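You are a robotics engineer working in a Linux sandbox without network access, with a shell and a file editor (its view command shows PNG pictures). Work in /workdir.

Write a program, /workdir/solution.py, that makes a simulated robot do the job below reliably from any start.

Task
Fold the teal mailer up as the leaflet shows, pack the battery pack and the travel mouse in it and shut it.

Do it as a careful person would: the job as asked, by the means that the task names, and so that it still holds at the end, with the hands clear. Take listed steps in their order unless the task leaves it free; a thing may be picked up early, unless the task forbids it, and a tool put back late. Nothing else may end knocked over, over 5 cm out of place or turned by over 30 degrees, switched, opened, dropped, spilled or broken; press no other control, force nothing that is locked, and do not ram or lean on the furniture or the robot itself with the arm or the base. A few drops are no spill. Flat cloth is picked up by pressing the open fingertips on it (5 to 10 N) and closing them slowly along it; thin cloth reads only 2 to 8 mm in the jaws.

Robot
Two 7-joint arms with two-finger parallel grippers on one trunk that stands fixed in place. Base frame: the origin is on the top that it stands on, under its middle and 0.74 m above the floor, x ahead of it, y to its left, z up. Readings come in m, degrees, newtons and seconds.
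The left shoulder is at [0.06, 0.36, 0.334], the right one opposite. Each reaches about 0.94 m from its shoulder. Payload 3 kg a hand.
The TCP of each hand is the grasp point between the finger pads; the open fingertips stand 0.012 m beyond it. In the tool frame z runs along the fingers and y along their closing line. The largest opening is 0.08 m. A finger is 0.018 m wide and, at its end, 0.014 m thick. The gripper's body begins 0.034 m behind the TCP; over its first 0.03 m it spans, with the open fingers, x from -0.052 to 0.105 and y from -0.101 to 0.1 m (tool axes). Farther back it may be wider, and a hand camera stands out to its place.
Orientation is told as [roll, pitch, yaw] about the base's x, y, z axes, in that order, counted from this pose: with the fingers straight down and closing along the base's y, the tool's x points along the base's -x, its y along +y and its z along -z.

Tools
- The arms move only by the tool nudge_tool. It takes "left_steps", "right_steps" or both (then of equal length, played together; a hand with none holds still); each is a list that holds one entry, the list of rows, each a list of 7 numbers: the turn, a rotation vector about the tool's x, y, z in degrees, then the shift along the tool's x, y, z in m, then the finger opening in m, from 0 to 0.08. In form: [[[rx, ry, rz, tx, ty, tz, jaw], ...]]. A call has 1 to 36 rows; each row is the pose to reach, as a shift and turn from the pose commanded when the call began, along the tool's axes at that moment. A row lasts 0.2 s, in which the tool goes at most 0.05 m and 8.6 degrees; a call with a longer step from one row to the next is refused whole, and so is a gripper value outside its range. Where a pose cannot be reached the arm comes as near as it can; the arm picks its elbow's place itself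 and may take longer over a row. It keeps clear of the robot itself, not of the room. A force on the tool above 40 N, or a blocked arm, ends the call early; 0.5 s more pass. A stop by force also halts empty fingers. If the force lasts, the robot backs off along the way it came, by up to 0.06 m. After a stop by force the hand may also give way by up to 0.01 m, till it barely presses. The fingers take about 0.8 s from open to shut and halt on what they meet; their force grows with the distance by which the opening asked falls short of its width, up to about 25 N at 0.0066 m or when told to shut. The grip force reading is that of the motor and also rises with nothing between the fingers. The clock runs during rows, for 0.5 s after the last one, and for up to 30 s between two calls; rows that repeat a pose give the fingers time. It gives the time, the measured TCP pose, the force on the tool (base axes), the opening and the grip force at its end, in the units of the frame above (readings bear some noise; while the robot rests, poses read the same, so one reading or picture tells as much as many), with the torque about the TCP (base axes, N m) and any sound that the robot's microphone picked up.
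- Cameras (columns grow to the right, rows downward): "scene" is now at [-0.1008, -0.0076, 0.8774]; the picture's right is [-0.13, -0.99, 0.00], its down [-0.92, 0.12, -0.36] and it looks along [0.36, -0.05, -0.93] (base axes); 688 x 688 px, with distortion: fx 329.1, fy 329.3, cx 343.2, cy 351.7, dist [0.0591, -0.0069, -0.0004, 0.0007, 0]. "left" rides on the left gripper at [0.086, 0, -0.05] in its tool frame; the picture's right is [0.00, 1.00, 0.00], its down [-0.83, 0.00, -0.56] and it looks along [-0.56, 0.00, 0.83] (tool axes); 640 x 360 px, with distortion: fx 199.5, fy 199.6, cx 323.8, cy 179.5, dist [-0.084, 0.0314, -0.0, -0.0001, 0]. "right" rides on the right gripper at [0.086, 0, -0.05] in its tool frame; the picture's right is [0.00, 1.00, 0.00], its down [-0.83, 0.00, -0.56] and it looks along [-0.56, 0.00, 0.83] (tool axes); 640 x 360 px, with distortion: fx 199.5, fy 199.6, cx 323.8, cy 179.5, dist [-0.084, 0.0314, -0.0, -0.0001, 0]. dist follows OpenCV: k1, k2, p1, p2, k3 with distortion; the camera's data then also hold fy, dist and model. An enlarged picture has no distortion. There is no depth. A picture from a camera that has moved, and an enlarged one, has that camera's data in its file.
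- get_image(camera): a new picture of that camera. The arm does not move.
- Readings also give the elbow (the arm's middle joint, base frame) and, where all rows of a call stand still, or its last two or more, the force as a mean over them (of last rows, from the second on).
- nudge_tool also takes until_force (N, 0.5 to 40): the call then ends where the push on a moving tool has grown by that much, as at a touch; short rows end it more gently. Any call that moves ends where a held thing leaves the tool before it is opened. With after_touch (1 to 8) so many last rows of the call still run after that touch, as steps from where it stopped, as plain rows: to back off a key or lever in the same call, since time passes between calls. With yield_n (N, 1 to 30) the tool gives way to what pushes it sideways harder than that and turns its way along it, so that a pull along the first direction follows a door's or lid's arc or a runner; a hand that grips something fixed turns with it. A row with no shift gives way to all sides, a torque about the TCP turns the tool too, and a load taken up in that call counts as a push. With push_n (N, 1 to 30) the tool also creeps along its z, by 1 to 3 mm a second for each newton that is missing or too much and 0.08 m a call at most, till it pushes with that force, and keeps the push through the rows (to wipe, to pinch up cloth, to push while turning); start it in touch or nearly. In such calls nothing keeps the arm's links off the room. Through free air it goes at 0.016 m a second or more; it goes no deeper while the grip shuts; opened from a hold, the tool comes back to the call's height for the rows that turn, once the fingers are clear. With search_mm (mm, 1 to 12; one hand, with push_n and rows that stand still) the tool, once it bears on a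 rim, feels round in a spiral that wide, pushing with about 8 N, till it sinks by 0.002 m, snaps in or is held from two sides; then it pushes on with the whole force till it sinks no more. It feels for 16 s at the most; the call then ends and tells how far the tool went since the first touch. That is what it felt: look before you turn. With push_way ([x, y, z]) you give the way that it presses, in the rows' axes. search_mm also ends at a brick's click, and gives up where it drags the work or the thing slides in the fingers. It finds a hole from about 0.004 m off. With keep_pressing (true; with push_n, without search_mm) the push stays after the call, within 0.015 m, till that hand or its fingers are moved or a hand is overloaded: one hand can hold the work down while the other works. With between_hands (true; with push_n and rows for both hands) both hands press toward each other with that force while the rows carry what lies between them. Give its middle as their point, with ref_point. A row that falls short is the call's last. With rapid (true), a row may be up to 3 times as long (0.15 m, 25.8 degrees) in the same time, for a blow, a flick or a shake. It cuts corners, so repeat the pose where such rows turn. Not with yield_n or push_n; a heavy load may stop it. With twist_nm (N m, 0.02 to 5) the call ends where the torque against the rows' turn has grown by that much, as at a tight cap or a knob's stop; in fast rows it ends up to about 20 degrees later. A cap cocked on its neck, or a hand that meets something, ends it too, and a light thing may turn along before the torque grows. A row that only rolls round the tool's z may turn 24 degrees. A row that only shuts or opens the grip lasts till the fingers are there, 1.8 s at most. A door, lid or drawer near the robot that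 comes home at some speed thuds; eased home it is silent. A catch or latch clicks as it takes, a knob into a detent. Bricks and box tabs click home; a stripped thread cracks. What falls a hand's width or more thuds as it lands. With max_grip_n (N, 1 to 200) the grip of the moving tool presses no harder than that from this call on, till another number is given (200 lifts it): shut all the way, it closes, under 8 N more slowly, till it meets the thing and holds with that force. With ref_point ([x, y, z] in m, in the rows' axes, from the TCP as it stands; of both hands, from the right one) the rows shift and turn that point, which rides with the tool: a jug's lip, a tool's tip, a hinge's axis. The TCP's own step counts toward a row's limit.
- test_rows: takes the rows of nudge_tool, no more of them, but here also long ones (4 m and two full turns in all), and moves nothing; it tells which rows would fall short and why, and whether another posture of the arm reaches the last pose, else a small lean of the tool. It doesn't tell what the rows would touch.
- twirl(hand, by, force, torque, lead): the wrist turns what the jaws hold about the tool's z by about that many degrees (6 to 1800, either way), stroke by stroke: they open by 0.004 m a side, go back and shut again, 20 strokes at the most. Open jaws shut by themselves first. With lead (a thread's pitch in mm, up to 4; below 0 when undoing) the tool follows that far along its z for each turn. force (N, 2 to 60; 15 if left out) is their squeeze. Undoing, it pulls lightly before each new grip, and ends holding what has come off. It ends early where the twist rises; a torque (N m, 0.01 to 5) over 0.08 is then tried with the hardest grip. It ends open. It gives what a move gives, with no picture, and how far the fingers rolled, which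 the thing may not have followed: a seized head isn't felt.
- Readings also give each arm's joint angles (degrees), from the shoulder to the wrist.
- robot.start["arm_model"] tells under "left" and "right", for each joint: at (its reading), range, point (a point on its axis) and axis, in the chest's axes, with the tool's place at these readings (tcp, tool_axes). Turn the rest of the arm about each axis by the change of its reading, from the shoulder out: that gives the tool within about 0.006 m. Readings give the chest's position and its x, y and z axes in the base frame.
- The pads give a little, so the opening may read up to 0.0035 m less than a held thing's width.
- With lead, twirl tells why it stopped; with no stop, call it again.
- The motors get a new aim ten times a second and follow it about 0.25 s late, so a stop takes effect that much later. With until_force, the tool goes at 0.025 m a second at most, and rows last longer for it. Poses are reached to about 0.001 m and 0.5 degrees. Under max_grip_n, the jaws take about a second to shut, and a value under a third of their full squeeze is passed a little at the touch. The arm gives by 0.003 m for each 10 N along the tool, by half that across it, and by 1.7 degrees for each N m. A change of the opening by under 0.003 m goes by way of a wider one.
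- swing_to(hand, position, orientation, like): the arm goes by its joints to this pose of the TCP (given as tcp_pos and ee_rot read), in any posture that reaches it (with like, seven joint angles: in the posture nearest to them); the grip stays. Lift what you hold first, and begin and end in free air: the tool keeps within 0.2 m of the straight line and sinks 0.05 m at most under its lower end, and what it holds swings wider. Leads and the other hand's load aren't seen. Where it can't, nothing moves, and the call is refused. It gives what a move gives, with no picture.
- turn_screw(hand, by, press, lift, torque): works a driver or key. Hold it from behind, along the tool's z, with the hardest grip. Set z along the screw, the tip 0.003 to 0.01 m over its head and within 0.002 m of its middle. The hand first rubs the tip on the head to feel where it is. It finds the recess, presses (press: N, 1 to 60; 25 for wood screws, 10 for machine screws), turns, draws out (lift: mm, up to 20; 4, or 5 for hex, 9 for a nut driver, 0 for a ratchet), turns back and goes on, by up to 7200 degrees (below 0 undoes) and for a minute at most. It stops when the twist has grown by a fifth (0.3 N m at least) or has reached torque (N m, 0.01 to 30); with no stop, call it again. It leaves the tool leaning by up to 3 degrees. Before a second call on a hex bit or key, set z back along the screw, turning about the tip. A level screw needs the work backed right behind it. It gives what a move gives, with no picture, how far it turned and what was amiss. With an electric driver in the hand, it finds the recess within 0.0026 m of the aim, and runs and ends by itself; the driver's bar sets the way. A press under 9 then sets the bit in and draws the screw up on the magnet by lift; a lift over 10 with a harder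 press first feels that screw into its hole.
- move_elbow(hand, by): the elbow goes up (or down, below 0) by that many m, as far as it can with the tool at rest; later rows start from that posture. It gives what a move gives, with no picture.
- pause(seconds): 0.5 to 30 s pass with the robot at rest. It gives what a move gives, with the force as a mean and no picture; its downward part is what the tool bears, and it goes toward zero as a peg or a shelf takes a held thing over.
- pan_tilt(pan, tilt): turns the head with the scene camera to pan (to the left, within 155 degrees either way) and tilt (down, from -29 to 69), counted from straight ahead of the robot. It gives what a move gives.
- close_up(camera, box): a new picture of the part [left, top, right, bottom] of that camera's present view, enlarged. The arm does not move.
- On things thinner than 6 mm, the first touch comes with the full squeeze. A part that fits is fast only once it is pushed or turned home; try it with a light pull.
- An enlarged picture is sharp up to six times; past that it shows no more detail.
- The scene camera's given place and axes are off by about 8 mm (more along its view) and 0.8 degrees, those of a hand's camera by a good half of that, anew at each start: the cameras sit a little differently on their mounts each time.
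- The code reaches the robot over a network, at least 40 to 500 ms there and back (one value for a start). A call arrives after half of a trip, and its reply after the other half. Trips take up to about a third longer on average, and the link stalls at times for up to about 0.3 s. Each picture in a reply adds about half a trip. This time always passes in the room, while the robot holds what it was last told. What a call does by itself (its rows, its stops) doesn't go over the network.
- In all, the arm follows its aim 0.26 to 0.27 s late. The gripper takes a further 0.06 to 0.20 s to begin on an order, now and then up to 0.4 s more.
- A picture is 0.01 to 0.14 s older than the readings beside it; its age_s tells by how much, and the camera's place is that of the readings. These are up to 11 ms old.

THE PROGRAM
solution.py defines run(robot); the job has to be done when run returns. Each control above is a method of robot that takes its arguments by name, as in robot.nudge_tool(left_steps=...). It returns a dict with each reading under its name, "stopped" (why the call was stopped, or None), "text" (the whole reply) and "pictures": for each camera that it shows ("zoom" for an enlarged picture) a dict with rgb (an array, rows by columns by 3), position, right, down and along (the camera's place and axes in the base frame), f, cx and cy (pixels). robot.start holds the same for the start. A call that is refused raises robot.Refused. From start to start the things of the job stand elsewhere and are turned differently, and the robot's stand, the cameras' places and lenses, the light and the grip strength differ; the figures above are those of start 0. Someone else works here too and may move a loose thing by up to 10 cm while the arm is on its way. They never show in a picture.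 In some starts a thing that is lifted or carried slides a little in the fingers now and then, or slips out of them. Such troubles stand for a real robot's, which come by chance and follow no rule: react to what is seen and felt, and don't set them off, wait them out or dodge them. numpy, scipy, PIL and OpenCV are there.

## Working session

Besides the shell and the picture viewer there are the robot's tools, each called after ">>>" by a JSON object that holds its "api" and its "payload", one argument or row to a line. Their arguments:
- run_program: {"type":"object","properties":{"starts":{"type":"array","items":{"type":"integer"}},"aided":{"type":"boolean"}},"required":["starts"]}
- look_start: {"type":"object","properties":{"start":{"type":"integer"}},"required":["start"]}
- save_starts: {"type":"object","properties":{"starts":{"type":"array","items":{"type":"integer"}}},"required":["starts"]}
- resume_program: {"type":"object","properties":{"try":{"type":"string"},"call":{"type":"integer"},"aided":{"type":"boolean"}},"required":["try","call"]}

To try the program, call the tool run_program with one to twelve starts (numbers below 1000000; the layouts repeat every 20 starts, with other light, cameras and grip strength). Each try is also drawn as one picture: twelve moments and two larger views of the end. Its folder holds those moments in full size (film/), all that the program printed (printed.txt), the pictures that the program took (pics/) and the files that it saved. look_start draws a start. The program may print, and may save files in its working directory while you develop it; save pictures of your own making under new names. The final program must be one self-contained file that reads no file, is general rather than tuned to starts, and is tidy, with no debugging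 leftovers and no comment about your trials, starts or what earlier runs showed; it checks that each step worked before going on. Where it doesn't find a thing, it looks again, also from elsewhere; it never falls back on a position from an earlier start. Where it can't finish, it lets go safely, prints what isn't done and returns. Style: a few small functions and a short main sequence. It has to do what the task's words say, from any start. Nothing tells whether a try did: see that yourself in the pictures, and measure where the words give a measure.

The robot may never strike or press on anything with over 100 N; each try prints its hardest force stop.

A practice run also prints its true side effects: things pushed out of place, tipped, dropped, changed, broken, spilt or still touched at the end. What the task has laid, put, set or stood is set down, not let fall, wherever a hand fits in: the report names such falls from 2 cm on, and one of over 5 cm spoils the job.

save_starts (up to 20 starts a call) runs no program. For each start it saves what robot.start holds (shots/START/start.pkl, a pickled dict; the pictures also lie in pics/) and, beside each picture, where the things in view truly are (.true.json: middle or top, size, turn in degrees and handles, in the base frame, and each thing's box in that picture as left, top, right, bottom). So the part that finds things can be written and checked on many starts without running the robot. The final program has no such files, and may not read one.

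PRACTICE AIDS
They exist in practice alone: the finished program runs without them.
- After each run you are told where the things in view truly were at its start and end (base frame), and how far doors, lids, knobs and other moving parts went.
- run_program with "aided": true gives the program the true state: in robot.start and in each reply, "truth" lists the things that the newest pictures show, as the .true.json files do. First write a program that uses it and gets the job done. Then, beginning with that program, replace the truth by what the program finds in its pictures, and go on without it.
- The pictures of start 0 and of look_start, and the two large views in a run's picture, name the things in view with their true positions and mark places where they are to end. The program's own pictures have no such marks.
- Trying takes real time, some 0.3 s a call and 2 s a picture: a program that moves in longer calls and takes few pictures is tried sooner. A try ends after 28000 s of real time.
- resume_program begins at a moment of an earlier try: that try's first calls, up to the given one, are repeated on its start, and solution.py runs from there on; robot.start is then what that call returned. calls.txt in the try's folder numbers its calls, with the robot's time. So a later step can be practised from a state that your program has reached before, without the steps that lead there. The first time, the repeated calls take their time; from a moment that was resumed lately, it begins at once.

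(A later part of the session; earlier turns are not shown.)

```bash
cd /workdir; sed -n 1,320p dev/steps.py
```

```text
def work_place(table, hand=None):
    """Where the mailer is worked on: the end for that hand turned forward, the flat lid over the edge or short of it."""
    side = side_of(hand) if hand else 0
    if hand and not table.free_edge:
        return Frame((table.edge - 0.275, -0.02 * side), -90 - 35 * side)
    return Frame((min(table.edge - 0.072, 0.38 if hand else 0.40), 0.065 * side), -90 - 35 * side)


def landing(pose):
    """The way straight down to just above a pose, slowing as it gets near."""
    return [shifted(pose, Z * height * MM) for height in (70, 48, 33, 23, 16, 11, 7, 4)]


def raised(hand, pose, by):
    """A pose higher up, moved away from the arm's base as far as the elbow needs it."""
    away = (pose[0] - pose[1][:, 2] * 0.21 - SHOULDER[hand]) * (1, 1, 0)
    return shifted(pose, Z * by + unit(away) * max(0.0, NEAREST + 0.015 - np.linalg.norm(away)))


def bring(rig, hand, pose, start=np.zeros(3)):
    """Take a hand from wherever it is to just above a pose, coming in from the side if asked."""
    rig.swing(hand, raised(hand, shifted(pose, start), HOVER))
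    rig.go(hand, *landing(pose))


def withdraw(rig, *hands, height=0.16):
    rig.move({h: [shifted(rig.pose(h), Z * 0.02), raised(h, rig.pose(h), max(0.02, height - rig.pose(h)[0][2]))]
              for h in hands})


def hold_down(rig, hand, newtons=25, draw=np.zeros(3)):
    """Bear down on what is just below, draw it aside if asked, and stay pressing."""
    rig.push(hand, -Z, 8, 1.2)
    rig.go(hand, *[shifted(rig.aim(hand), draw * min(1, row / 4)) for row in range(7)],
           push_way=-Z, push_n=newtons, keep_pressing=True)


def on_flap(crease, out, angle, reach):
    """The point of a flap's outer face that far from its crease, with the flap raised by that angle."""
    along, outward = out * cos(angle) + Z * sin(angle), out * sin(angle) - Z * cos(angle)
    return crease + (Z * CARD / 2 + along * reach + outward * CARD / 2) * MM


class Flap:
    """A short flap that lies flat, and where the shut fingertips go, by its angle, to fold it."""

    def __init__(self, crease, out, length, aside, camera=1):
        self.crease, self.out, self.length, self.aside = crease, out, length, aside
        self.upright, self.toe = axes(Z, camera * out), (-camera * HALF_WIDE, 0, TIP)

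    def at_edge(self, at, gap=0.0):
        R = leaning(self.upright, (self.aside, np.interp(at, [4, 9], [0, 16])), (self.out, np.interp(at, [8, 20], [0, 12])))
        return (*placed(on_flap(self.crease, self.out, at, self.length + gap), R, self.toe), 0.0)

    def under(self, at, lowest=4.6, aside=8, lean=12):
        R = leaning(self.upright, (self.aside, np.interp(at, [20, 50], [0, aside])), (self.out, lean))
        edge = on_flap(self.crease, self.out, at, self.length)
        overlap = min(np.interp(at, [25, 50], [7, 11]), edge[2] / MM - lowest) * MM
        toe = edge - (Z * cos(lean) + self.out * sin(lean)) * overlap
        if at >= 90 - lean:
            toe = on_flap(self.crease, self.out, at, self.length - 11)
        return (*placed(toe, R, self.toe), 0.0)


def lift_overhang(rig, hand, flap):
    """Raise a flap whose edge sticks out beyond the table."""
    start, beside = flap.under(0, -7), shifted(flap.under(0), flap.out * 0.008)
    rig.go(hand, *landing(beside))
    rig.go(hand, shifted(start, flap.out * 0.008), shifted(start, flap.out * 0.003), step=0.003)
    rig.push(hand, -flap.out, 5, 1.6)
    trace('push', rig, hand)
    slip = rig.aim(hand)[0] - start[0]
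    rig.go(hand, *[shifted(flap.under(at, -7), slip) for at in range(2, 22, 2)], push_way=-flap.out, push_n=5)
    trace('lifted', rig, hand)


def lift_from_table(rig, hand, flap, newtons):
    """Raise a flap's edge by friction till its crease takes a set, then get the fingertips under it."""
    height = 1.6 * MM
    rig.go(hand, *landing(flap.at_edge(0, 12)))
    rig.go(hand, shifted(flap.at_edge(0, 12), Z * height), shifted(flap.at_edge(0, 8), Z * height), step=0.0015)
    height += 1.1 * MM + TIP - rig.pose(hand)[0][2]
    trace('near', rig, hand)
    rig.go(hand, shifted(flap.at_edge(0, 3), Z * height), step=0.001)
    rig.push(hand, -flap.out, newtons)
    trace('push', rig, hand)
    slip = rig.aim(hand)[0] - flap.at_edge(0)[0]
    angles = (0, 1, 2, 3, *np.arange(4, 9.5, 0.5), 10.5, 12, 14, 16, 18, *range(20, 45, 3))
    rig.go(hand, *[shifted(flap.at_edge(at, -min(at / 15, 0.6)), slip) for at in angles], push_way=-flap.out, push_n=newtons)
    trace('lifted', rig, hand); peek(rig, hand)
    before = shifted(flap.under(15, aside=0), flap.out * 0.008)
    rig.go(hand, shifted(rig.pose(hand), flap.out * 0.022), shifted(before, Z * 0.008), before, step=0.008)
    rig.go(hand, *[flap.under(at, aside=0) for at in (15, 20, 25, 30)], until_force=14)
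    trace('under', rig, hand); peek(rig, hand)


def drag(rig, box, by):
    """Slide the flat blank along by pressing trailing fingers on it; it follows most of the way."""
    spot = max((box.at(0, y, CARD) for y in (45, 165)), key=lambda point: min(point[0], 0.16))
    hand = other(nearer_hand(spot))
    bring(rig, hand, (*standing(spot, leaning(axes(Z, -X), (X, 30))), WIDE_OPEN))
    rig.push(hand, -Z, 6, 1.2)
    rig.go(hand, shifted(rig.aim(hand), by), step=0.003, push_way=-Z, push_n=10)
    trace('dragged', rig, hand)
    withdraw(rig, hand)
    rig.stand_by(hand)


def raise_front_wall(rig, box, hand):
    """Grip the front wall where it sticks out beyond the table and bend it up; tells whether it is held."""
    def grasp(at):
        return by_front_wall(box.side(hand), at)(box)

    below = (*shifted(grasp(37), -Z * 0.021), 0.036)
    rig.swing(hand, shifted(below, Z * HOVER - box.y * 0.02))
    rig.go(hand, shifted(below, Z * 0.04 - box.y * 0.036), shifted(below, -box.y * 0.036), step=0.016)
    rig.go(hand, below, grasp(37), step=0.008)
    rig.grip(hand, 0.0)
    trace('grip', rig, hand); peek(rig, hand)
    if rig.holds(hand, CARD):
        rig.go(hand, *[grasp(at) for at in (*np.linspace(41, 118, 18), *np.linspace(112, 90, 5))])
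    trace('upright', rig, hand)
    return rig.holds(hand, CARD)


def lift_front_wall(rig, box, hand):
    """Bend the front wall up on the table, far enough to be gripped, while the other hand holds the floor down."""
    holder, s = other(hand), box.side(hand)
    flap = Flap(box.at(32 * s, -HALF_DEEP), -box.y, WALL, -s * box.x, camera=-1)
    press_floor(rig, box, holder, 18, 26, WIDE_OPEN, lean=18)
    rig.swing(hand, shifted(flap.at_edge(0, 12), Z * HOVER))
    lift_from_table(rig, hand, flap, 12)
    way = [flap.under(at, aside=0, lean=np.interp(at, [55, 105], [12, 28])) for at in np.linspace(36, 112, 14)]
    rig.go(hand, *way)
    trace('folded', rig, hand); peek(rig, holder)
    rig.go(hand, *way[-3:0:-2], shifted(way[1], Z * HOVER))
    withdraw(rig, holder)
    rig.stand_by(holder, hand)


def crease_front_wall(rig, box, hand):
    """Fold the front wall far over and keep it there, so that it springs back to upright."""
    flap = Flap(box.at(32 * box.side(hand), -HALF_DEEP), -box.y, WALL, box.x)
    way = [flap.under(at, aside=0, lean=np.interp(at, [60, 140], [-12, 14])) for at in np.linspace(45, 151, 19)]
    before = shifted(way[0], flap.out * 0.012)
    rig.swing(hand, raised(hand, before, HOVER))
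    rig.go(hand, *landing(before)[:4], before, *way)
    trace('folded', rig, hand); peek(rig, hand)
    rig.wait(25)
    rig.go(hand, *way[-3:2:-2], raised(hand, way[4], 0.07))


def take(rig, hand, pose):
    """Grip a wall from above; tells whether it is held."""
    rig.swing(hand, raised(hand, pose, HOVER))
    if rig.go(hand, (*shifted(pose, Z * 0.05), 0.07), pose, step=0.016):
        rig.grip(hand, 0.0)
    trace('grip', rig, hand)
    return rig.holds(hand, CARD)


def carry(rig, hand, grasp, box, goal):
    """Take the mailer, gripped by a wall, to a goal; far round it goes clockwise, clear of the robot's mast."""
    spin = (box.yaw - goal.yaw) % 360
    stops = [Frame(PIVOT, box.yaw - a) for a in np.linspace(0, spin, 30)] if 80 < spin < 280 else []
    rig.go(hand, *[shifted(grasp(place), Z * 0.012) for place in (box, *stops, goal)], step=0.015, carrying=True)
    p, R = rig.aim(hand)
    rig.go(hand, (np.r_[p[:2], grasp(goal)[0][2]], R), step=0.004)
    trace('down', rig, hand)


def by_front_wall(camera, at=90, aside=25, reach=40.5):
    """A grip on the front wall, raised by that angle, with the camera towards that end."""
    def grasp(box):
        along = Z * sin(at) - box.y * cos(at)
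        return box.at(aside * camera, -HALF_DEEP - 2 * sin(at), CARD / 2) + along * reach * MM, axes(along, camera * box.x)
    return grasp


def let_go(rig, hand):
    rig.grip(hand, 0.07)
    withdraw(rig, hand)


def fold_front_ear(rig, box, hand):
    """Sweep the standing ear round with the fingertips low down, so that the wall doesn't tip."""
    s = box.side(hand)

    def toe(at, z=16):
        along, outward = s * box.x * cos(at) + box.y * sin(at), s * box.x * sin(at) - box.y * cos(at)
        R = leaning(axes(Z, outward), (outward, np.interp(at, [20, 100], [-3, 12])))
        point = box.at(s * EAR_CREASE, -HALF_DEEP - 1.5, z + 2) + (along * 34 + outward * CARD / 2) * MM
        return (*placed(point, R, TOE), 0.0)

    before = -box.y * 0.028
    rig.swing(hand, shifted(toe(0, 120), before))
    rig.go(hand, shifted(toe(0, 40), before), step=0.016)
    rig.go(hand, shifted(toe(0), before), *[toe(at) for at in np.linspace(0, 165, 29)], step=0.008)
    trace('peg', rig, hand)
    peek(rig, hand)
    rig.go(hand, *[toe(at) for at in np.linspace(155, 75, 11)], toe(75, 90))


def fold_back_ear(rig, box, hand, overhanging):
    s = box.side(hand)
    flap = Flap(box.at(EAR_CREASE * s, 76), s * box.x, EAR, box.y)
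    above = shifted(flap.under(0), flap.out * 0.008 + Z * 0.09)
    if distance(rig.pose(hand)[0], above[0]) > 0.2:
        rig.swing(hand, above)
    rig.go(hand, above)
    if overhanging:
        lift_overhang(rig, hand, flap)
    else:
        lift_from_table(rig, hand, flap, 8)
    way = [flap.under(at) for at in np.linspace(32, 162, 20)]
    rig.go(hand, *way)
    peek(rig, hand)
    rig.go(hand, *way[-3:6:-2])


def crease_back_wall(rig, box, hand):
    """Turn the back wall up once by its folded ear, so that the lid stays clear of the table."""
    def grasp(at):
        point = box.at(EAR_CREASE * box.side(hand), HALF_DEEP, CARD / 2) + turn(box.x, at) @ (box.y * 40 + Z * 43) * MM
        return point, leaning(axes(Z, -box.y), (box.y, 40 - 0.68 * at))

    if take(rig, hand, grasp(0)):
        rig.go(hand, *[grasp(at) for at in np.linspace(4, 64, 16)])
        trace('back', rig, hand); peek(rig, other(hand))
        rig.go(hand, *[grasp(at) for at in np.linspace(58, 33, 6)])
    let_go(rig, hand)


def scoop_path(box, hand):
    """Where the open hand goes, by the angle of the back wall, with the tuck's edge on its farther pad."""
    s = box.side(hand)
    upright = axes(Z, s * box.x)
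    far = np.sign(upright[:, 1] @ box.y)

    def pose(at, jaw=0.07, aside=0.0):
        R = leaning(upright, (s * box.x, aside), (box.y, np.interp(at, [0, 2.1, 7.4, 51.6, 90], [20, 24, 30, 30, 0])))
        depth = np.interp(at, [7.5, 10, 20, 60, 90], [7, 8, 9, 12, 24])
        point = on_flap(box.at(-15 * s, HALF_DEEP), box.y, at, LID_END) + Z * 1.2 * MM
        return (*placed(point, R, (0, far * jaw / 2, TIP - depth * MM)), jaw)
    return pose


def crease_side_flap(rig, box, hand):
    """While the other hand holds the mailer by a wall, get under the long side flap and bend it up once."""
    holder, s = other(hand), box.side(hand)
    out, length = s * box.x, OUTER + WALL_TOP + INNER

    def toe(at):
        R = leaning(axes(Z, -out), (out, np.interp(at, [50, 95], [45, 35])))
        return (*placed(on_flap(box.at(s * SIDE_CREASE, -6), out, at, length - 12), R, (HALF_WIDE, 0, TIP)), 0.0)

    held, before = rig.aim(holder), shifted(toe(8), out * 0.035)
    rig.swing(hand, shifted(before, Z * HOVER))
    rig.go(hand, *landing(before)[:5], before)
    rig.go(holder, shifted(held, Z * 0.04), step=0.012)
    rig.go(hand, toe(8), step=0.01)
    peek(rig, hand)
    rig.go(holder, shifted(held, Z * 0.004), held, step=0.006)
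    rig.push(holder, -Z, 10, keep_pressing=True)
    peek(rig, hand)
    rig.go(hand, *[toe(at) for at in np.linspace(10, 91, 21)])
    trace('up', rig, hand); peek(rig, hand)
    rig.go(hand, *[toe(at) for at in np.linspace(85, 35, 7)], shifted(toe(35), out * 0.03), shifted(toe(35), out * 0.03 + Z * 0.09))
    peek(rig, hand)


def press_floor(rig, box, hand, x, y, jaw, lean=0):
    """Hold the blank down with open fingers, the hand leaning towards the lid if asked."""
    bring(rig, hand, (*standing(box.at(x * box.side(hand), y, CARD), leaning(axes(Z, box.y), (box.y, lean))), jaw))
    hold_down(rig, hand)


def on_top(box, hand, x, y, z, camera, forward, outward):
    """The pose that stands one finger on an upright edge, the rest of the hand well out of the way."""
    s = box.side(hand)
    R = leaning(axes(Z, camera * box.y), (-box.y, forward), (s * box.x, outward))
    inner = -np.sign(R[:, 1] @ box.x * s)
    return (*placed(box.at(s * x, y, z), R, (-camera * HALF_WIDE, inner * (WIDE_OPEN + FINGER) / 2, TIP)), WIDE_OPEN)


def raise_lid(rig, box, hand, lying):
    """Scoop the lid up by its far edge, from the angle at which it lies, and grip it; tells whether it is held."""
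    path, start = scoop_path(box, hand), 0 if lying < 8 else lying - 5
    bring(rig, hand, shifted(path(start), box.y * 0.008))
    rig.go(hand, shifted(path(start), box.y * 0.008), step=0.003)
    if start == 0:
        rig.push(hand, -box.y, 5, 2.4)
        slip = rig.aim(hand)[0] - path(0)[0]
        rig.go(hand, *[shifted(path(at), slip) for at in np.linspace(0.5, 7.4, 12)], push_way=-box.y, push_n=5)
        trace('lifted', rig, hand)
    rig.go(hand, *[path(at) for at in np.linspace(max(start, 10.4), 95, 28)])
    rig.go(hand, *[path(95, 0.07 - 0.062 * part, 35 * part) for part in np.linspace(0.1, 1, 10)])
    rig.grip(hand, 0.0)
    trace('lid', rig, hand); peek(rig, other(hand))
    return rig.holds(hand, CARD)


def pin_back_wall(rig, box, hand):
    """Hand the raised back wall over to the other hand, which stands on its ear, and bend the lid out of the way."""
    holder = other(hand)
    rest = on_top(box, holder, EAR_CREASE - 2, 33, 58, 1, 15, 12)
    rig.go(holder, shifted(rest, Z * 0.016 - box.y * 0.015), shifted(rest, Z * 0.008), shifted(rest, Z * 0.004), step=0.012)
    hold_down(rig, holder, 14, box.side(hand) * box.x * 0.005)
    rig.grip(hand, 0.07)
    rig.push(holder, -Z, 20, 1.0, keep_pressing=True)
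    trace('ear3', rig, holder); peek(rig, holder)
    held = rig.aim(hand)
    rig.go(hand, shifted(held, box.y * 0.035), shifted(held, box.y * 0.11 - Z * 0.012), shifted(held, box.y * 0.05), step=0.012)
    withdraw(rig, hand, height=0.27)
    ease_back_wall(rig, box, holder, 5)


def roll_side_wall(rig, box, hand):
```

```bash
cd /workdir; sed -n 321,620p dev/steps.py
```

```text
    s = box.side(hand)
    out, y, R = s * box.x, -10, axes(Z, -box.y)
    length = OUTER + WALL_TOP + INNER
    inward = -np.sign(R[:, 1] @ out)

    def inner_finger(point, jaw, across, lean=0.0):
        return (*placed(point, leaning(R, (out, lean)), (0, inward * (jaw / 2 + across), TIP)), jaw)

    def rising(at):
        return inner_finger(on_flap(box.at(s * SIDE_CREASE, y), out, at, length - 14), 0.0, FINGER, np.interp(at, [40, 75], [20, 0]))

    def rolling(at):
        top = box.at(s * np.interp(at, [0, 90], [SIDE_CREASE, SIDE_CREASE - WALL_TOP]), y, OUTER)
        point = on_flap(top, out, 90 + at, np.interp(at, [0, 90, 130], [51, 50, 42]))
        if at <= 90:
            return inner_finger(point, np.interp(at, [40, 90], [0, 0.06]), np.interp(at, [70, 90], [FINGER, 5 * MM]))
        outer_pad = np.interp(at, [90, 105, 120, 135], [104, 98, 94, 92])
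        return inner_finger(point, (outer_pad - s * box.local(point)[0]) * MM, 0)

    start = shifted(rising(22), out * 0.03)
    rig.swing(hand, shifted(start, Z * HOVER))
    rig.go(hand, shifted(start, Z * 0.06), start, step=0.016)
    rig.go(hand, *[rising(at) for at in np.linspace(22, 90, 18)], step=0.01)
    trace('90', rig, hand); peek(rig, hand)
    rig.go(hand, *[rolling(at) for at in np.linspace(5, 90, 18)])
    trace('over', rig, hand); peek(rig, hand)
    if not rig.go(hand, *[rolling(at) for at in np.linspace(95, 145, 11)]):
        rig.go(hand, rolling(145))
    trace('145', rig, hand); peek(rig, hand)


def by_side_wall(hand, y=-10, z=42):
    return lambda box: (box.at(box.side(hand) * EAR_CREASE, y, z), axes(Z, -box.y))


def pinch_side_wall(rig, box, hand):
    """Pinch the double wall together; leaning the hand outward lifts the tabs over the floor."""
    out = box.side(hand) * box.x
    middle, upright = by_side_wall(hand, z=41)(box)

    def pinch(jaw, lean):
        R = leaning(upright, (out, lean))
        return (*placed(middle + out * 0.005, R, (0, np.sign(R[:, 1] @ out) * max(jaw, 0.011) / 2, 0)), jaw)

    for lean in (10, 13, 15, 15, 15, 15, 15):
        for way in ([pinch(0.024, 0)] * 4, [pinch(0.018, lean / 2), pinch(0.012, lean), *[pinch(0.0, lean)] * 5]):
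            if not rig.go(hand, *way, step=0.003, spin=2.5):
                rig.go(hand, *way[-2:])
            trace('jaw', rig, hand); peek(rig, hand)
        rig.go(hand, *[pinch(0.0, 0)] * 3, spin=3)
        trace('sq', rig, hand); peek(rig, hand)
        if rig.gap(hand) < 0.0115:
            return
    raise Trouble("an inner wall did not come down against its outer wall")


def ease_back_wall(rig, box, holder, by):
    """Let the back wall out a little, so that the side wall's top passes inside it."""
    rig.go(holder, *[shifted(rig.aim(holder), box.y * by * MM * min(1, row / 4)) for row in range(8)],
           push_way=-Z, push_n=11, keep_pressing=True)
    trace('eased', rig, holder); peek(rig, holder)


def seat_tabs(rig, box, hand, holder=None):
    """Press on the double wall's top with the palm and slacken the pinch, till the tabs click home."""
    p, R = rig.aim(hand)
    rig.go(hand, (p, R, 0.013), (p, R), (p - Z * 0.004, R), step=0.002)
    for slack in (0.0075, 0.0085, 0.0075, 0.009):
        rig.push(hand, -Z, 3, 2.4)
        rig.grip(hand, 0.0)
        trace('palm', rig, hand); peek(rig, hand)
        for jaw in (slack, 0.0125):
            rig.go(hand, *[(*rig.aim(hand), jaw)] * 12, push_way=-Z, push_n=25)
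            trace('seat', rig, hand); peek(rig, hand)
        if rig.pose(hand)[0][2] < 0.0287:
            return
        if holder:
            rig.push(hand, -Z, 2, 1.0)
            ease_back_wall(rig, box, holder, 2)
    raise Trouble("the tabs of an inner wall did not go into their slots")


def hold_wall_top(rig, box, hand):
    """Go from gripping the finished wall to bearing down on it with one finger."""
    rest = on_top(box, hand, EAR_CREASE, -15, OUTER + CARD, -1, 3, 6)
    rig.go(hand, (*rig.pose(hand), 0.03), (*shifted(rig.pose(hand), Z * 0.055), 0.05), step=0.012)
    rig.go(hand, shifted(rest, Z * 0.02), shifted(rest, Z * 0.01), shifted(rest, Z * 0.005), step=0.012)
    hold_down(rig, hand, 16)
    trace('top', rig, hand); peek(rig, hand)


def rise(rig, hand, aside):
    """Lift a hand off the mailer, set it upright and take it above the lid without hooking a wing."""
    p, R = rig.pose(hand)
    upright = axes(Z, R[:, 0])
    rig.go(hand, (p + Z * 0.018, R), (p + Z * 0.05 + aside, R), (p + Z * 0.11 + aside, upright),
           (p * (1, 1, 0) + Z * 0.26 + aside, upright), step=0.02)


def item_grasps(item, kind, crosswise=False):
    """The grasps on an item, handiest first; close to its own base or to the mast an arm has to lean the hand."""
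    found = []
    for hand in HANDS:
        for quarter in range(0, 4, 2 if crosswise or kind.length > 70 else 1):
            camera = turn(Z, 90 * quarter) @ item.x
            wrists = {a: item.origin - camera * 0.21 * sin(a) for a in (0, *range(16, 42, 4))}
            leans = [a for a, wrist in wrists.items() if distance(wrist, SHOULDER[hand]) > NEAREST - 0.03 * (a > 0)
                     and past_mast(SHOULDER[hand], wrist) > MAST_ROOM]
            roll = wrist_roll(hand, item.origin, camera)
            if not leans or not -170 < roll < 100 or distance(item.origin, SHOULDER[hand]) > 0.64:
                continue
            R = leaning(axes(Z, camera), (-camera, leans[0]))
            pose = placed(item.at(0, 0, kind.low + 3 * sin(leans[0])), R)
            corners = pose[0] + np.array([[0, 0.1, -0.07], [0, -0.1, -0.07], [0.1, 0, -0.06]]) @ R.T
            crowding = max(0.0, 0.15 - np.linalg.norm(corners[:, :2], axis=1).min())
            cost = leans[0] + abs(roll) / 6 + 5 * (quarter % 2) + 600 * crowding + 60 * (hand != nearer_hand(item.origin))
            found.append((cost, Grasp(hand, pose, kind.length if quarter % 2 else kind.width, leans[0])))
    return [grasp for _, grasp in sorted(found, key=lambda entry: entry[0])]


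def leave_item(rig, hand):
    """Open up and go; the swing keeps the elbow in, which a long straight rise near the base would not."""
    rig.grip(hand, WIDE_OPEN)
    rig.go(hand, shifted(rig.aim(hand), -rig.aim(hand)[1][:, 2] * 0.045))
    rig.stand_by(hand)


def way_round(hand, start, goal):
    """An item's way round that arm's base: the places that it passes, and how it is turned at each."""
    base = SHOULDER[hand] * (1, 1, 0)
    further = unit(start - base) * distance(goal, base) - (start - base)
    for part in np.linspace(0, 1, 9):
        R = turn(Z, part * wrap(heading(goal - base) - heading(start - base)))
        yield base + R @ (start - base + further * part ** 0.7), R


def free_spot(hand, kind, table, start, near, keep_off, neighbours, radii=(NEAREST + 0.008,)):
    """A place round that arm's base for an item: near a point, at given distances from others, not past its neighbours."""
    base = SHOULDER[hand] * (1, 1, 0)

    def merit(spot):
        way = list(way_round(hand, start, spot))[3:]
        room = min(0.012, table.margin(spot) - kind.length * MM / 2, *(distance(spot, p) - gap for p, gap in keep_off),
                   *(distance(place, p) - 0.1 for place, _ in way for p in neighbours))
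        return room - 0.02 * distance(spot, near) + 0.2 * distance(spot, base)

    return max((base + turn(Z, side_of(hand) * bearing) @ X * radius
                for bearing in range(-40, 3 if hand == "left" else 27, 2) for radius in radii), key=merit)


def set_down(rig, grasp):
    """Lower the hand to the height at which it took an item, and leave that there."""
    p, R = rig.aim(grasp.hand)
    if rig.holds(grasp.hand, grasp.width):
        rig.go(grasp.hand, (np.r_[p[:2], grasp.pose[0][2] + 0.5 * MM], R), step=0.004, until_force=12)
    trace('shifted', rig, grasp.hand)
    leave_item(rig, grasp.hand)


def shift_item(rig, item, grasp, goal):
    """Move an item low over the table, round the arm's base, to a handier place."""
    held_at = grasp.pose[0] - item.origin + Z * 0.014
    way = [(place + R @ held_at, R @ grasp.pose[1]) for place, R in way_round(grasp.hand, item.origin, goal)]
    rig.go(grasp.hand, *way, step=0.02, carrying=True)
    set_down(rig, grasp)


def lay_in(rig, box, grasp, kind):
    """Set the item that is held by its long sides down in the mailer; if it doesn't go in, on the table again."""
    hand, out = grasp.hand, box.side(grasp.hand) * box.x
    inside = placed(box.at(kind.place, 2, CARD + 9 + kind.low), axes(Z, -box.y))
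    beside = placed(box.at(0, -20, 34 + kind.low) + out * 0.215, inside[1])
    over = shifted(inside, Z * 0.06)
    way = [shifted(grasp.pose, Z * 0.034), beside, shifted(beside, Z * 0.038), shifted(over, -box.y * 0.02), over]
    rig.go(hand, *way, step=0.02, carrying=True)
    if not rig.holds(hand, kind.width):
        return leave_item(rig, hand)
    peek(rig, hand)
    rig.go(hand, shifted(inside, Z * 0.01), inside, step=0.008, until_force=10)
    trace('in', rig, hand)
    if rig.pose(hand)[0][2] > inside[0][2] + 0.008 and rig.holds(hand, kind.width):
        rig.go(hand, *way[::-1], step=0.02)
        return set_down(rig, grasp)
    rig.grip(hand, kind.width * MM + 0.005)
    rig.go(hand, shifted(inside, Z * 0.07), shifted(inside, Z * 0.08 - box.y * 0.03),
           shifted(inside, Z * 0.08 + out * 0.17 - box.y * 0.02), step=0.016)
    rig.stand_by(hand)


def out_from_under_lid(box, hand):
    """The way from a grip on the finished front wall to where the hand is clear of the lid."""
    p, R = by_front_wall(box.side(hand), aside=42, reach=47)(box)
    back = leaning(R, (-box.y, 15))
    return [(p, R, WIDE_OPEN)] + [(p + (Z * up - box.y * away) * MM, back, WIDE_OPEN) for away, up in ((22, 4), (30, 45), (35, 110))]


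def crease_tuck(rig, box, hand, lid, tuck):
    """Grip the tuck's corner from the side, at the angles at which it stands, and twist it forward about its crease."""
    s = box.side(hand)
    hinge = box.at(48 * s, HALF_DEEP + 5, HINGE)

    def holding(lid, tuck, jaw=0.0, away=0.0):
        up = turn(box.x, lid + tuck) @ Z
        wrist = s * box.x * sin(50) + up * cos(50)
        point = hinge + (turn(box.x, lid) @ Z * LID + up * 24 + wrist * away) * MM
        return (*placed(point, axes(wrist, up)), jaw)

    rig.swing(hand, holding(lid, tuck, away=110))
    rig.go(hand, *[holding(lid, tuck, WIDE_OPEN, away) for away in (100, 50, 0)], step=0.014)
    rig.grip(hand, 0.0)
    trace('tuck', rig, hand); peek(rig, hand)
    rig.go(hand, *[holding(-8, at) for at in np.linspace(tuck, 92, 21)], step=0.012)
    trace('twisted', rig, hand); peek(rig, hand)
    rig.go(hand, *[holding(-8, at) for at in np.linspace(85, 48, 7)])
    rig.grip(hand, 0.03)
    rig.go(hand, holding(-8, 48, 0.03, 100), step=0.016)
    peek(rig, hand)


def fold_wing(rig, box, hand):
    """Push the wing round with one finger, then pinch it against the lid with the other behind."""
    s = box.side(hand)
    out = s * box.x
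    R = axes(out * sin(62) + Z * cos(62), Z)
    front = -np.sign(R[:, 1] @ box.y)

    def pushing(at):
        reach, flex = np.interp(at, [0, 70, 100, 170], [34, 42, 34, 27]), np.interp(at, [0, 30, 60, 100], [0, 7, 7, 0])
        x = WING_CREASE + reach * cos(at) + CARD / 2 * sin(at)
        y = HALF_DEEP - reach * sin(at) + CARD / 2 * cos(at) - flex
        pad = y + np.interp(at, [80, 100], [FINGER / MM, 0])
        jaw = max(0.0, np.interp(at, [100, 135], [62, HALF_DEEP + CARD / 2]) - pad) * MM
        return (*placed(box.at(s * x, pad, 128), R, (HALF_WIDE, front * jaw / 2, TIP)), jaw)

    start = shifted(pushing(0), box.y * 0.022)
    rig.swing(hand, shifted(start, out * 0.09 + Z * 0.03))
    rig.go(hand, (*shifted(start, out * 0.07 + Z * 0.02), 0.0), start, step=0.016)
    rig.go(hand, *[pushing(at) for at in np.linspace(0, 90, 16)], step=0.01)
    trace('wing90', rig, hand); peek(rig, hand)
    if not rig.go(hand, *[pushing(at) for at in np.linspace(94, 170, 20)], *[pushing(170)] * 3):
        rig.go(hand, *[pushing(170)] * 4)
    trace('wing170', rig, hand); peek(rig, hand)
    rig.wait(6)
    rig.go(hand, *[pushing(at) for at in np.linspace(160, 100, 7)], shifted(pushing(100), out * 0.1), step=0.016)
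    peek(rig, hand)


def shut_lid(rig, box, hand):
    """Straddle the tuck's crease: one fingertip folds the tuck, the other brings the lid down."""
    holder = other(hand)
    s = box.side(holder)
    hinge = box.at(15 * s, HALF_DEEP + 1, HINGE)

    def on_card(start, angle, reach):
        return start + turn(box.x, angle) @ (Z * reach + box.y * CARD / 2) * MM

    def straddle(lid, tuck, reach=35):
        on_tuck = on_card(hinge + turn(box.x, lid) @ Z * LID * MM, lid + tuck, reach)
        span = on_card(hinge, lid, 57) - on_tuck
        lean = max(np.degrees(np.arctan2(span[2], span @ box.y)), -18)
        jaw = min(np.linalg.norm(span), WIDE_OPEN)
        R = leaning(axes(Z, -s * box.x), (-box.y, lean))
        across = jaw / 2 + np.interp(lid + tuck - lean, [80, 100], [FINGER, 0])
        return (*placed(on_tuck, R, (0, -np.sign(R[:, 1] @ box.y) * across, TIP)), jaw)

    def pressing(lid):
        R = leaning(axes(Z, -s * box.x), (-box.y, np.interp(lid, [66, 90], [14, -6])))
        return (*placed(on_card(hinge, lid, 57), R, (0, np.sign(R[:, 1] @ box.y) * 0.036, TIP)), 0.072)

    rest = (*placed(box.at(s * 88.5, -12, RIM), axes(s * box.x * sin(75) + Z * cos(75), Z), TOE), 0.0)
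    rig.swing(holder, shifted(rest, s * box.x * 0.08 + Z * 0.04))
    rig.go(holder, shifted(rest, s * box.x * 0.04 + Z * 0.015), shifted(rest, Z * 0.01), shifted(rest, Z * 0.004), step=0.01)
    hold_down(rig, holder, 20)
    trace('hold', rig, holder)
    start = shifted(straddle(-8, 44), Z * 0.012)
    rig.swing(hand, shifted(start, Z * 0.07))
    rig.go(hand, shifted(start, Z * 0.06), start, step=0.012)
    peek(rig, holder)
    rig.go(hand, *[straddle(lid, 50 + lid / 6) for lid in np.linspace(0, 48, 17)], step=0.01)
    trace('48', rig, hand); peek(rig, holder)
    rig.go(hand, *[straddle(48 + (tuck - 58) / 18, tuck) for tuck in np.linspace(61, 102, 15)])
    for attempt in tries("the tuck did not pass inside the front wall"):
        fold = 108 + 7 * attempt
        rig.go(hand, straddle(51, fold - 6), *[straddle(51, fold)] * 2, step=0.004)
        trace('113', rig, hand); peek(rig, holder)
        way = [straddle(lid, np.interp(lid, [67, 76], [fold, 100]), np.interp(lid, [52, 67, 76], [35, 31, 22]))
               for lid in np.linspace(52, 76, 16)]
        if rig.go(hand, *way, until_force=11):
            break
    trace('76', rig, hand); peek(rig, holder)
    rig.go(hand, *[pressing(76)] * 3, *[pressing(lid) for lid in (78, 80)], step=0.004)
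    trace('80', rig, hand); peek(rig, holder)
    rig.go(holder, shifted(rig.pose(holder), Z * 0.006), shifted(rig.pose(holder), Z * 0.02 + s * box.x * 0.07), step=0.01)
    rig.go(hand, *[pressing(lid) for lid in np.linspace(82, 88, 4)])
    hold_down(rig, hand, 14, -box.y * 0.004)
    trace('90', rig, hand); peek(rig, holder)
    rig.wait(20)
    rig.go(hand, shifted(rig.pose(hand), Z * 0.03), step=0.004)
    peek(rig, holder)
    withdraw(rig, hand)
```

```bash
cd /workdir; cat dev/vision.py dev/items.py
```

```text
class View:
    """A picture freed of distortion, with its camera's place; `mount` is that camera's error: a turn and a shift."""

    def __init__(self, picture, mount):
        self.mount = mount
        self.given = picture["position"], np.column_stack([picture["right"], picture["down"], picture["along"]])
        self.lens = np.array([[picture["f"], 0, picture["cx"]], [0, picture.get("fy", picture["f"]), picture["cy"]], [0, 0, 1]])
        rgb = cv2.undistort(picture["rgb"], self.lens, np.array(picture.get("dist", np.zeros(5))))
        self.rgb = cv2.GaussianBlur(rgb.astype(np.float32), (0, 0), 0.6)
        red, green, blue = np.moveaxis(self.rgb, 2, 0)
        self.cyan = (green + blue) / 2 - red
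        self.teal = self.cyan / (red + green + blue + 15)

    def place(self):
        position, R = self.given
        return position + R @ self.mount[3:], R @ cv2.Rodrigues(self.mount[:3])[0]

    def project(self, points):
        position, R = self.place()
        seen = (points - position) @ R @ self.lens.T
        return seen[..., :2] / np.maximum(seen[..., 2:], 0.005)

    def on_level(self, pixels, height):
        """The points at that height which these pixels show."""
        position, R = self.place()
        rays = np.c_[pixels, np.ones(len(pixels))] @ np.linalg.inv(self.lens).T @ R.T
        return position + rays * (height - position[2]) / np.minimum(rays[:, 2:], -0.01)

    def sample(self, image, pixels):
        return cv2.remap(image, pixels.astype(np.float32), None, cv2.INTER_LINEAR)


def panels():
    """The blank's panels: name, parent, the way from its crease into it, and its outline, starting at the crease."""
    def mirrored(half):
        return half + [(-x, y) for x, y in half[::-1]]

    def both_edges(half):
        return half + [(x, -y) for x, y in half[::-1]]

    ear = [(87.5, 57.5), (134, 57.5), (137.8, 61.5), (137.8, 96), (112.5, 109.6), (87.5, 111.2)]
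    wing = [(80, 116), (88, 117.5), (96, 121), (104, 127), (112, 135.5), (121, 146), (129.7, 160.5), (129.7, 194), (80, 211.5)]
    corner = [(53 + 22 * cos(a), 249 + 22 * sin(a)) for a in (0, 22, 45, 68, 90)]
    found = [("floor", None, Y, mirrored([(90.7, -54), (90.7, 54)])),
             ("front wall", "floor", -Y, mirrored([(87.5, -54), (87.5, -112.8), (11, -112.8), (5.5, -102.8)])),
             ("back wall", "floor", Y, mirrored([(87.5, 54), (87.5, 113)])),
             ("lid", "back wall", Y, mirrored([(80, 113), (80, 218)])),
             ("tuck", "lid", Y, mirrored([(75, 218), *corner]))]
    for side, s in (("left", -1), ("right", 1)):
        for name, parent, outline in (("front ear", "front wall", [(x, -y) for x, y in ear]),
                                      ("back ear", "back wall", ear),
                                      ("wing", "lid", wing),
                                      ("outer wall", "floor", both_edges([(90.7, 55.3), (150, 55.3)])),
                                      ("wall top", f"{side} outer wall", both_edges([(150, 51.7), (156.5, 51.7)])),
                                      ("inner wall", f"{side} wall top", both_edges([(156.5, 49.9), (214.3, 49.9)]))):
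            found.append((f"{side} {name}", parent, s * X, [(s * x, y) for x, y in outline]))
    return found


class Mailer:
    """The mailer as hinged panels. Its state is x and y in mm, its heading, and the angle of each crease."""

    def __init__(self):
        self.names, parents, self.outs, outlines = zip(*panels())
        self.parents = [self.names.index(name) if name else None for name in parents]
        self.outlines = [np.c_[outline, np.full(len(outline), CARD / 2)] for outline in outlines]
        self.state = np.zeros(2 + len(self.names))
        self.loose = np.ones(len(self.names) - 1, bool)
        self.chart = np.full((600, 600), -1, np.int16)
        marks = []
        for index, outline in enumerate(self.outlines):
            corners = outline[:, :2].astype(np.float32)
            cv2.fillPoly(self.chart, [np.round(corners + 300).astype(np.int32)], index)
            for start, end in zip(outline, np.roll(outline, -1, 0)):
                outward = unit(np.cross(end - start, Z)) * np.sign(cv2.contourArea(corners, True))
                count = int(np.linalg.norm(end - start) / 4)
                marks += [(index, start + (end - start) * (i + 0.5) / count, outward) for i in range(count)]
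        self.owner, self.marks, self.outward = map(np.array, zip(*marks))
        beyond, parents = self.panel_at(self.marks + self.outward), np.array([-2, *self.parents[1:], -2])
        self.crease = np.where(parents[self.owner] == beyond, self.owner, np.where(parents[beyond] == self.owner, beyond, 0))

    def panel_at(self, points):
        column, row = np.clip(points + 300.5, 0, 599).astype(int).T[:2]
        return self.chart[row, column]

    def __getitem__(self, name):
        return self.state[2 + self.names.index(name)]

    def __setitem__(self, name, angle):
        self.state[2 + self.names.index(name)] = angle

    def expect(self, angles):
        for name, angle in angles.items():
            self[name] = angle

    def frame(self):
        return Frame(self.state[:2] * MM, self.state[2])

    def put(self, frame):
        self.state[:3] = *frame.origin[:2] / MM, frame.yaw

    def unfolded(self, state):
        """For each panel, the turn and the shift that take it from the flat blank to where it is, in mm."""
        folds = Rotation.from_rotvec(np.vstack([Z, np.cross(self.outs[1:], Z)]) * state[2:, None], degrees=True).as_matrix()
        turns, shifts = [folds[0]], [np.r_[state[:2], 0]]
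        for fold, parent, outline in zip(folds[1:], self.parents[1:], self.outlines[1:]):
            turns.append(turns[parent] @ fold)
            shifts.append(shifts[parent] + (turns[parent] - turns[-1]) @ outline[0])
        return np.array(turns), np.array(shifts)

    def placed(self, state, owner, points):
        turns, shifts = self.unfolded(state)
        return (np.einsum("nij,nj->ni", turns[owner], points) + shifts[owner]) * MM

    def in_sight(self, view):
        """The outline's marks on the faces that a camera sees, unless another panel hides them."""
        turns, shifts = self.unfolded(self.state)
        eyes = np.einsum("nji,nj->ni", turns, view.place()[0] / MM - shifts)
        marks = self.marks + np.outer(np.sign(eyes[self.owner, 2]), Z * CARD / 2)
        points = self.placed(self.state, self.owner, marks) / MM
        sight = unit_rows(eyes[self.owner] - marks)
        clear = (np.abs(sight[:, 2]) > 0.15) & ((self.crease == 0) | (self.state[2 + self.crease] > 25))
        for index, eye in enumerate(eyes):
            there = (points - shifts[index]) @ turns[index]
            part = (CARD / 2 - there[:, 2]) / (eye[2] - there[:, 2])
            met = self.panel_at(there + part[:, None] * (eye - there))
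            clear &= (met != index) | (part < 0.003) | (part > 1) | (self.owner == index)
        return self.owner[clear], marks[clear], self.outward[clear]

    def edges(self, view, within):
        """For each mark in sight, the nearest end of the teal across its edge, if there is one within so many mm."""
        owner, marks, outward = self.in_sight(view)
        points, beside, along = (self.placed(self.state, owner, marks + by) for by in (0, outward, np.cross(outward, Z)))
        pixels = view.project(points)
        across = unit_rows(view.project(along) - pixels)[:, ::-1] * (1, -1)
        across *= np.sign(np.sum(across * (view.project(beside) - pixels), 1))[:, None]
        scale = view.lens[0, 0] * MM / np.linalg.norm(points - view.place()[0], axis=1)
        offsets = np.arange(-24, 25)
        lines = pixels[:, None] + across[:, None] * offsets[:, None]
        cyan, teal = view.sample(view.cyan, lines), view.sample(view.teal, lines)
        drop = np.roll(cyan, 1, 1) - np.roll(cyan, -1, 1)
        before, after, inside = np.roll(drop, 1, 1), np.roll(drop, -1, 1), np.roll(teal, 2, 1)
        ends = (drop > before) & (drop >= after) & (drop > 4) & (inside > TEAL) & (inside - np.roll(teal, -2, 1) > 0.1)
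        ends &= np.abs(offsets) < np.minimum(within * scale + 1.5, 22)[:, None]
        rows, best = np.arange(len(marks)), np.argmin(np.where(ends, np.abs(offsets), 99), 1)
        peak = ((before - after) / np.minimum(before + after - 2 * drop, -1e-3) / 2)[rows, best]
        level = np.sum(across * pixels, 1) + offsets[best] + peak
        found = ends[rows, best] & np.all((pixels > 25) & (pixels < np.array(view.teal.shape[::-1]) - 25), 1)
        return Edges(view, *(a[found] for a in (owner, marks, across, level, 1 / np.hypot(0.6, 0.6 * scale))))

    def misses(self, state, edges):
        pixels = edges.view.project(self.placed(state, edges.owner, edges.marks))
        return (np.sum(edges.across * pixels, 1) - edges.level) * edges.weight

    def fit(self, views, slack, mounts=()):
        """Move the state, each part within its slack, till the outline lies on the edges in the pictures.

        Cameras whose mounts are given are calibrated along with it."""
        free = np.flatnonzero(slack)
        spread = np.concatenate([slack[free], *[MOUNT_ERROR] * len(mounts)])
        prior = np.r_[self.state[free], np.zeros(6 * len(mounts))]
        values = np.concatenate([self.state[free], *mounts])

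        def misses(values):
            self.state[free] = values[:len(free)]
            for mount, value in zip(mounts, values[len(free):].reshape(-1, 6)):
                mount[:] = value
            return np.concatenate([self.misses(self.state, edges) for edges in found])

        for within in (16, 12, 8, 5, 3, 2, 2):
            found = [self.edges(view, within) for view in views]
            slopes = np.column_stack([misses(values + change / 100) for change in np.diag(spread)])
            now = misses(values)
            slopes, step = (slopes - now[:, None]) * 100, np.zeros(len(values))
            for _ in range(5):
                trust = 0.2 / (1 + ((now + slopes @ step) / (within / 2)) ** 2)
                step = np.linalg.solve(slopes.T * trust @ slopes + np.eye(len(step)),
                                       (prior - values) / spread - slopes.T * trust @ now)
            values = values + step * spread
            misses(values)

    def support(self, view):
        """The share of the outline in sight that lies on an edge in a picture."""
        return len(self.edges(view, 1).owner) / max(1, len(self.in_sight(view)[0]))

    def misfit(self, view):
        """By how many square mm the silhouette misses the teal in a picture; card that may be hidden counts less."""
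        scale = view.lens[0, 0] * MM / np.linalg.norm(self.frame().origin - view.place()[0])
        shadow, teal, rim = self.shadow(view, np.asarray, view.teal.shape), view.teal > TEAL, np.ones((2 * round(2 * scale) + 1,) * 2)
        return (np.sum(teal > cv2.dilate(shadow, rim)) + np.sum(teal < cv2.erode(shadow, rim)) * 0.15) / scale ** 2

    def scan(self, views, name):
        """Set a panel to the angle that suits the pictures best; where they don't tell, to the one expected."""
        def matched(angle):
            self[name] = angle
            seen = sum(len(self.edges(view, 0.8).owner) - self.misfit(view) / 35 for view in views)
            return seen - min(abs(angle - expected), 30) * 0.4

        expected = self[name]
        self[name] = max(range(-28, 130, 4), key=matched)

    def follow(self, views, changed):
        """Fit the state to new pictures; gives the support in the first of them."""
        for scanned in (changed, ()):
            self.fit(views, np.r_[8, 8, 3, np.where(np.abs(self.state[3:]) > 3, 5, 2) * self.loose])
            for name in scanned:
                self.scan(views, name)
        return self.support(views[0])

    def lock(self, angles):
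        """Note that some panels are held at these angles for good."""
        self.expect(angles)
        self.loose[[self.names.index(name) - 1 for name in angles]] = False

    def shadow(self, view, to_pixels, shape):
        """The mailer's silhouette, drawn where a function puts its corners."""
        image = np.zeros(shape, np.uint8)
        for turned, shift, outline in zip(*self.unfolded(self.state), self.outlines):
            cv2.fillPoly(image, [np.round(to_pixels(view.project((outline @ turned.T + shift) * MM))).astype(np.int32)], 1)
        return image

    def search(self, view):
        """Find the mailer, folded as far as it is, anywhere on the table; in doubt, turned as it was."""
        teal = (view.sample(view.teal, view.project(TABLE_GRID)) > TEAL).astype(np.float32)
        teal, best, was = cv2.copyMakeBorder(teal, 100, 100, 100, 100, cv2.BORDER_CONSTANT), (0, 0, 0), self.state[2]
        for yaw in range(0, 360, 3):
            self.put(Frame(PIVOT, yaw))
            shape = self.shadow(view, lambda p: (view.on_level(p, 0) - PIVOT)[:, 1::-1] / CELL + 100, (201, 201))
            scores = cv2.matchTemplate(teal, 2.0 * shape.astype(np.float32) - cv2.dilate(shape, np.ones((9, 9))), cv2.TM_CCORR)
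            best = max(best, (scores.max() / shape.sum() - abs(wrap(yaw - was)) / 1500, scores.argmax(), yaw))
        self.put(Frame(TABLE_GRID.reshape(-1, 3)[best[1]], best[2]))
        return best[0]


def colours(view):
    """Where a picture shows wood, neither wood nor card, the battery pack's colour, and the mouse's."""
    red, green, blue = np.moveaxis(view.rgb + 8, 2, 0)
    shades = np.dstack([np.log(green / red), np.log(blue / red), (green - blue) / np.maximum(red - blue, 8)])
    bench = view.sample(shades, view.project(TABLE_GRID[BENCH])).reshape(-1, 3)
    warm = np.vstack([bench[bench[:, 1] < -0.2], (-0.25, -0.55, 0.56)])
    wood = np.median(warm[warm[:, 1] < np.percentile(warm[:, 1], 10) + 0.2], 0)
    greener, bluer, yellower = np.moveaxis(shades - wood, 2, 0)
    redder, card = -yellower * (red - blue > 12), view.teal > TEAL      # a hue, which glare leaves as it is
    unlike = np.clip(np.maximum(np.hypot(greener, bluer) * 5 - 0.7, redder * 10 - 0.9), 0, 1)
    orange, pale = (redder > 0.1) & (redder < 0.35), (bluer > 0.25) & ~card & (green > 53)
    return Colours(*np.float32([unlike < 0.2, unlike * ~card, orange, pale]))


class Table:
    """The table top, taken as the convex outline of the wood in the pictures."""

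    def __init__(self, views):
        wood = np.any([view.sample(colours(view).wood, view.project(TABLE_GRID)) > 0.5 for view in views], 0)
        wood = cv2.morphologyEx(wood.astype(np.uint8), cv2.MORPH_OPEN, np.ones((7, 7)), borderValue=0)
        patches = cv2.connectedComponents(wood)[1]
        wood &= np.isin(patches, patches[BENCH])
        self.top = cv2.fillConvexPoly(np.zeros(wood.shape, np.float32), cv2.convexHull(cv2.findNonZero(wood)), 1)
        self.outline = cv2.convexHull(TABLE_GRID[wood > 0][:, :2].astype(np.float32))
        self.edge = np.percentile((TABLE_GRID[..., 0] * wood).max(0)[BENCH[1]], 70)
        self.free_edge = self.edge < 0.51      # whether the blank can be worked on while it hangs over the far edge

    def margin(self, point):
        return cv2.pointPolygonTest(self.outline, (float(point[0]), float(point[1])), True)


def body(kind):
    """Points whose hull is an item, in mm: a block for the battery pack, a dome for the mouse."""
    if kind is BATTERY:
        return np.array([(x, y, z) for x in (-0.5, 0.5) for y in (-0.5, 0.5) for z in (0, 1)]) * kind[1:4]
    ring = np.array([(cos(a), sin(a)) for a in range(0, 360, 15)])
    ring = np.sign(ring) * np.abs(ring) ** 0.75 / 2
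    layers = ((0.95, 0), (1.02, 0.5), (0.86, 0.82), (0.5, 1))
    return np.vstack([np.c_[ring * scale, np.full(len(ring), z)] for scale, z in layers]) * kind[1:4]


def outline_match(view, foreign, own, points):
    """How well the hull of some points matches a patch of an item's own colour, up to 1."""
    hull = cv2.convexHull(view.project(points).astype(np.float32))[:, 0]
    hull = np.vstack([hull, hull[:1]])
    run = np.r_[0, np.cumsum(np.linalg.norm(np.diff(hull, axis=0), axis=1))]
    rim = np.column_stack([np.interp(np.arange(80) * run[-1] / 80, run, part) for part in hull.T])
    sizes = np.array([0.2, 0.45, 0.7, 0.88, 0.97, 1.03, 1.12, 1.3])
    rings = rim.mean(0) + (rim - rim.mean(0)) * sizes[:, None, None]
    cover = view.sample(foreign, rings).mean(1)
    return (cover[2:5].mean() - cover[5:].mean()) * min(1.0, 1.8 * view.sample(own, rings[:3]).mean())


def likely_spots(view, kind, foreign, own, table):
    """The few places on the table, in mm, where an item's colour stands alone."""
    above = view.project(TABLE_GRID + Z * kind.height * MM / 2)

    def mean(image, size):
        cells = (round(size * MM / CELL) // 2 * 2 + 1,) * 2
        return cv2.blur(view.sample(image, above) * table.top, cells)

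    likely = mean(own, kind.width * 0.8) * np.sqrt(np.abs(mean(1 - foreign, kind.length * 1.6)))
    for _ in range(3):
        spot = TABLE_GRID.reshape(-1, 3)[likely.argmax()]
        likely[np.linalg.norm(TABLE_GRID - spot, axis=2) < 0.05] = -1
        yield spot / MM


def spot_item(view, kind, table):
    """How well the best patch of a picture matches an item, and its place."""
    seen, shape = colours(view), body(kind)
    own = seen.pale if kind is MOUSE else seen.orange

    def mismatch(place):
        return -outline_match(view, seen.foreign, own, (shape @ turn(Z, place[2]).T + (*place[:2], 0)) * MM)

    guesses = [spot + Z * yaw for spot in likely_spots(view, kind, seen.foreign, own, table) for yaw in (0, 60, 120)]
    fits = [minimize(mismatch, guess, method="Nelder-Mead", tol=0.3,
                     options={"initial_simplex": guess + np.diag([8, 8, 25, 0])[:, :3]}) for guess in guesses]
    best = min(fits, key=lambda fit: fit.fun)
    return -best.fun, Frame(best.x[:2] * MM, best.x[2])


class Eyes:
    """The cameras, and what they have shown of the table and the mailer."""

    def __init__(self, rig):
        self.rig, self.mailer = rig, Mailer()
        self.mounts = {camera: np.zeros(6) for camera in ("scene", *HANDS)}
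        self.scene = self.table = None

    def view(self, camera):
        return View(self.rig.robot.get_image(camera=camera)["pictures"][camera], self.mounts[camera])

    def zoom(self):
        """The scene camera's picture of the mailer, enlarged."""
        middle, half = self.scene.project(self.mailer.frame().at(0, 35, 30)), 0.34 * self.scene.lens[0, 0]
        box = np.clip(np.r_[middle - half, middle + half], 0, len(self.scene.teal)).astype(int).tolist()
        return View(self.rig.robot.close_up(camera="scene", box=box)["pictures"]["zoom"], self.mounts["scene"])

    def hover(self, hand, point, yaw):
        """A picture from a hand held over a point."""
        self.rig.swing(hand, (point, axes(Z, turn(Z, yaw * side_of(hand)) @ X)))
        return self.view(hand)

    def survey(self):
        """Find the flat blank and the table; pictures of the blank from several sides set the cameras right."""
        self.rig.stand_by(*HANDS)
        for attempt in tries("the flat mailer was not found"):
            if attempt:
                self.rig.robot.pan_tilt(pan=(0, 15, -15)[attempt], tilt=65)
            self.scene, *aside = map(self.view, self.mounts)
            if self.mailer.search(self.scene) < 0.5:
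                continue
            middle, views = self.mailer.frame().at(0, 50), [self.zoom(), *aside]
            over = np.array([np.clip(middle[0] + 0.06, 0.36, 0.44), np.clip(middle[1], -0.1, 0.1), 0.18])
            for hand in HANDS:
                views += [self.hover(hand, over, yaw) for yaw in (-30, 90)]
                self.rig.stand_by(hand)
            self.mailer.fit(views, np.r_[10, 10, 3, np.zeros(16)], list(self.mounts.values()))
            if min(self.mailer.support(views[0]), self.mailer.support(self.zoom())) > 0.3:
                break
        self.table = Table([self.scene, *aside])

    def look(self, *changed):
        """Where the mailer is now; the angles of the panels named are measured afresh."""
        mailer, views = self.mailer, [self.zoom(), *map(self.view, HANDS)]
        expected = mailer.state.copy()
        support, nearby = mailer.follow(views, changed), mailer.state.copy()
        if support < 0.5:
            mailer.state = expected
            mailer.search(views[0])
            if mailer.follow(views, changed) < max(0.4, support + 0.03):
                mailer.state = nearby
        return mailer.frame()

    def find(self, kind):
        """An item's place on the table; if it isn't seen from where the hands stand by, they look around."""
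        def views():
            yield map(self.view, self.mounts)
            for x, y, yaw in ((0.40, 0.10, 0), (0.36, 0.14, 90), (0.42, 0.34, -20)):
                for hand in HANDS:
                    view = self.hover(hand, np.array([x, y * side_of(hand), 0.27]), yaw)
                    self.rig.stand_by(hand)
                    yield [view]

        for batch in views():
            match, item = max((spot_item(view, kind, self.table) for view in batch), key=lambda found: found[0])
            if match > 0.55:
                return item
        raise Trouble(f"the {kind.name} was not found")

    def is_packed(self, kind):
        """Whether enough of an item's colour shows inside the mailer."""
        view, box = self.zoom(), self.mailer.frame()
        inside = box.origin + np.moveaxis(np.mgrid[-78:79:2, -50:51:2, 20:21][..., 0], 0, 2) @ box.R.T * MM
        own = colours(view).pale if kind is MOUSE else colours(view).orange
        return view.sample(own, view.project(inside)).sum() * 4 > 0.45 * kind.length * kind.width
```

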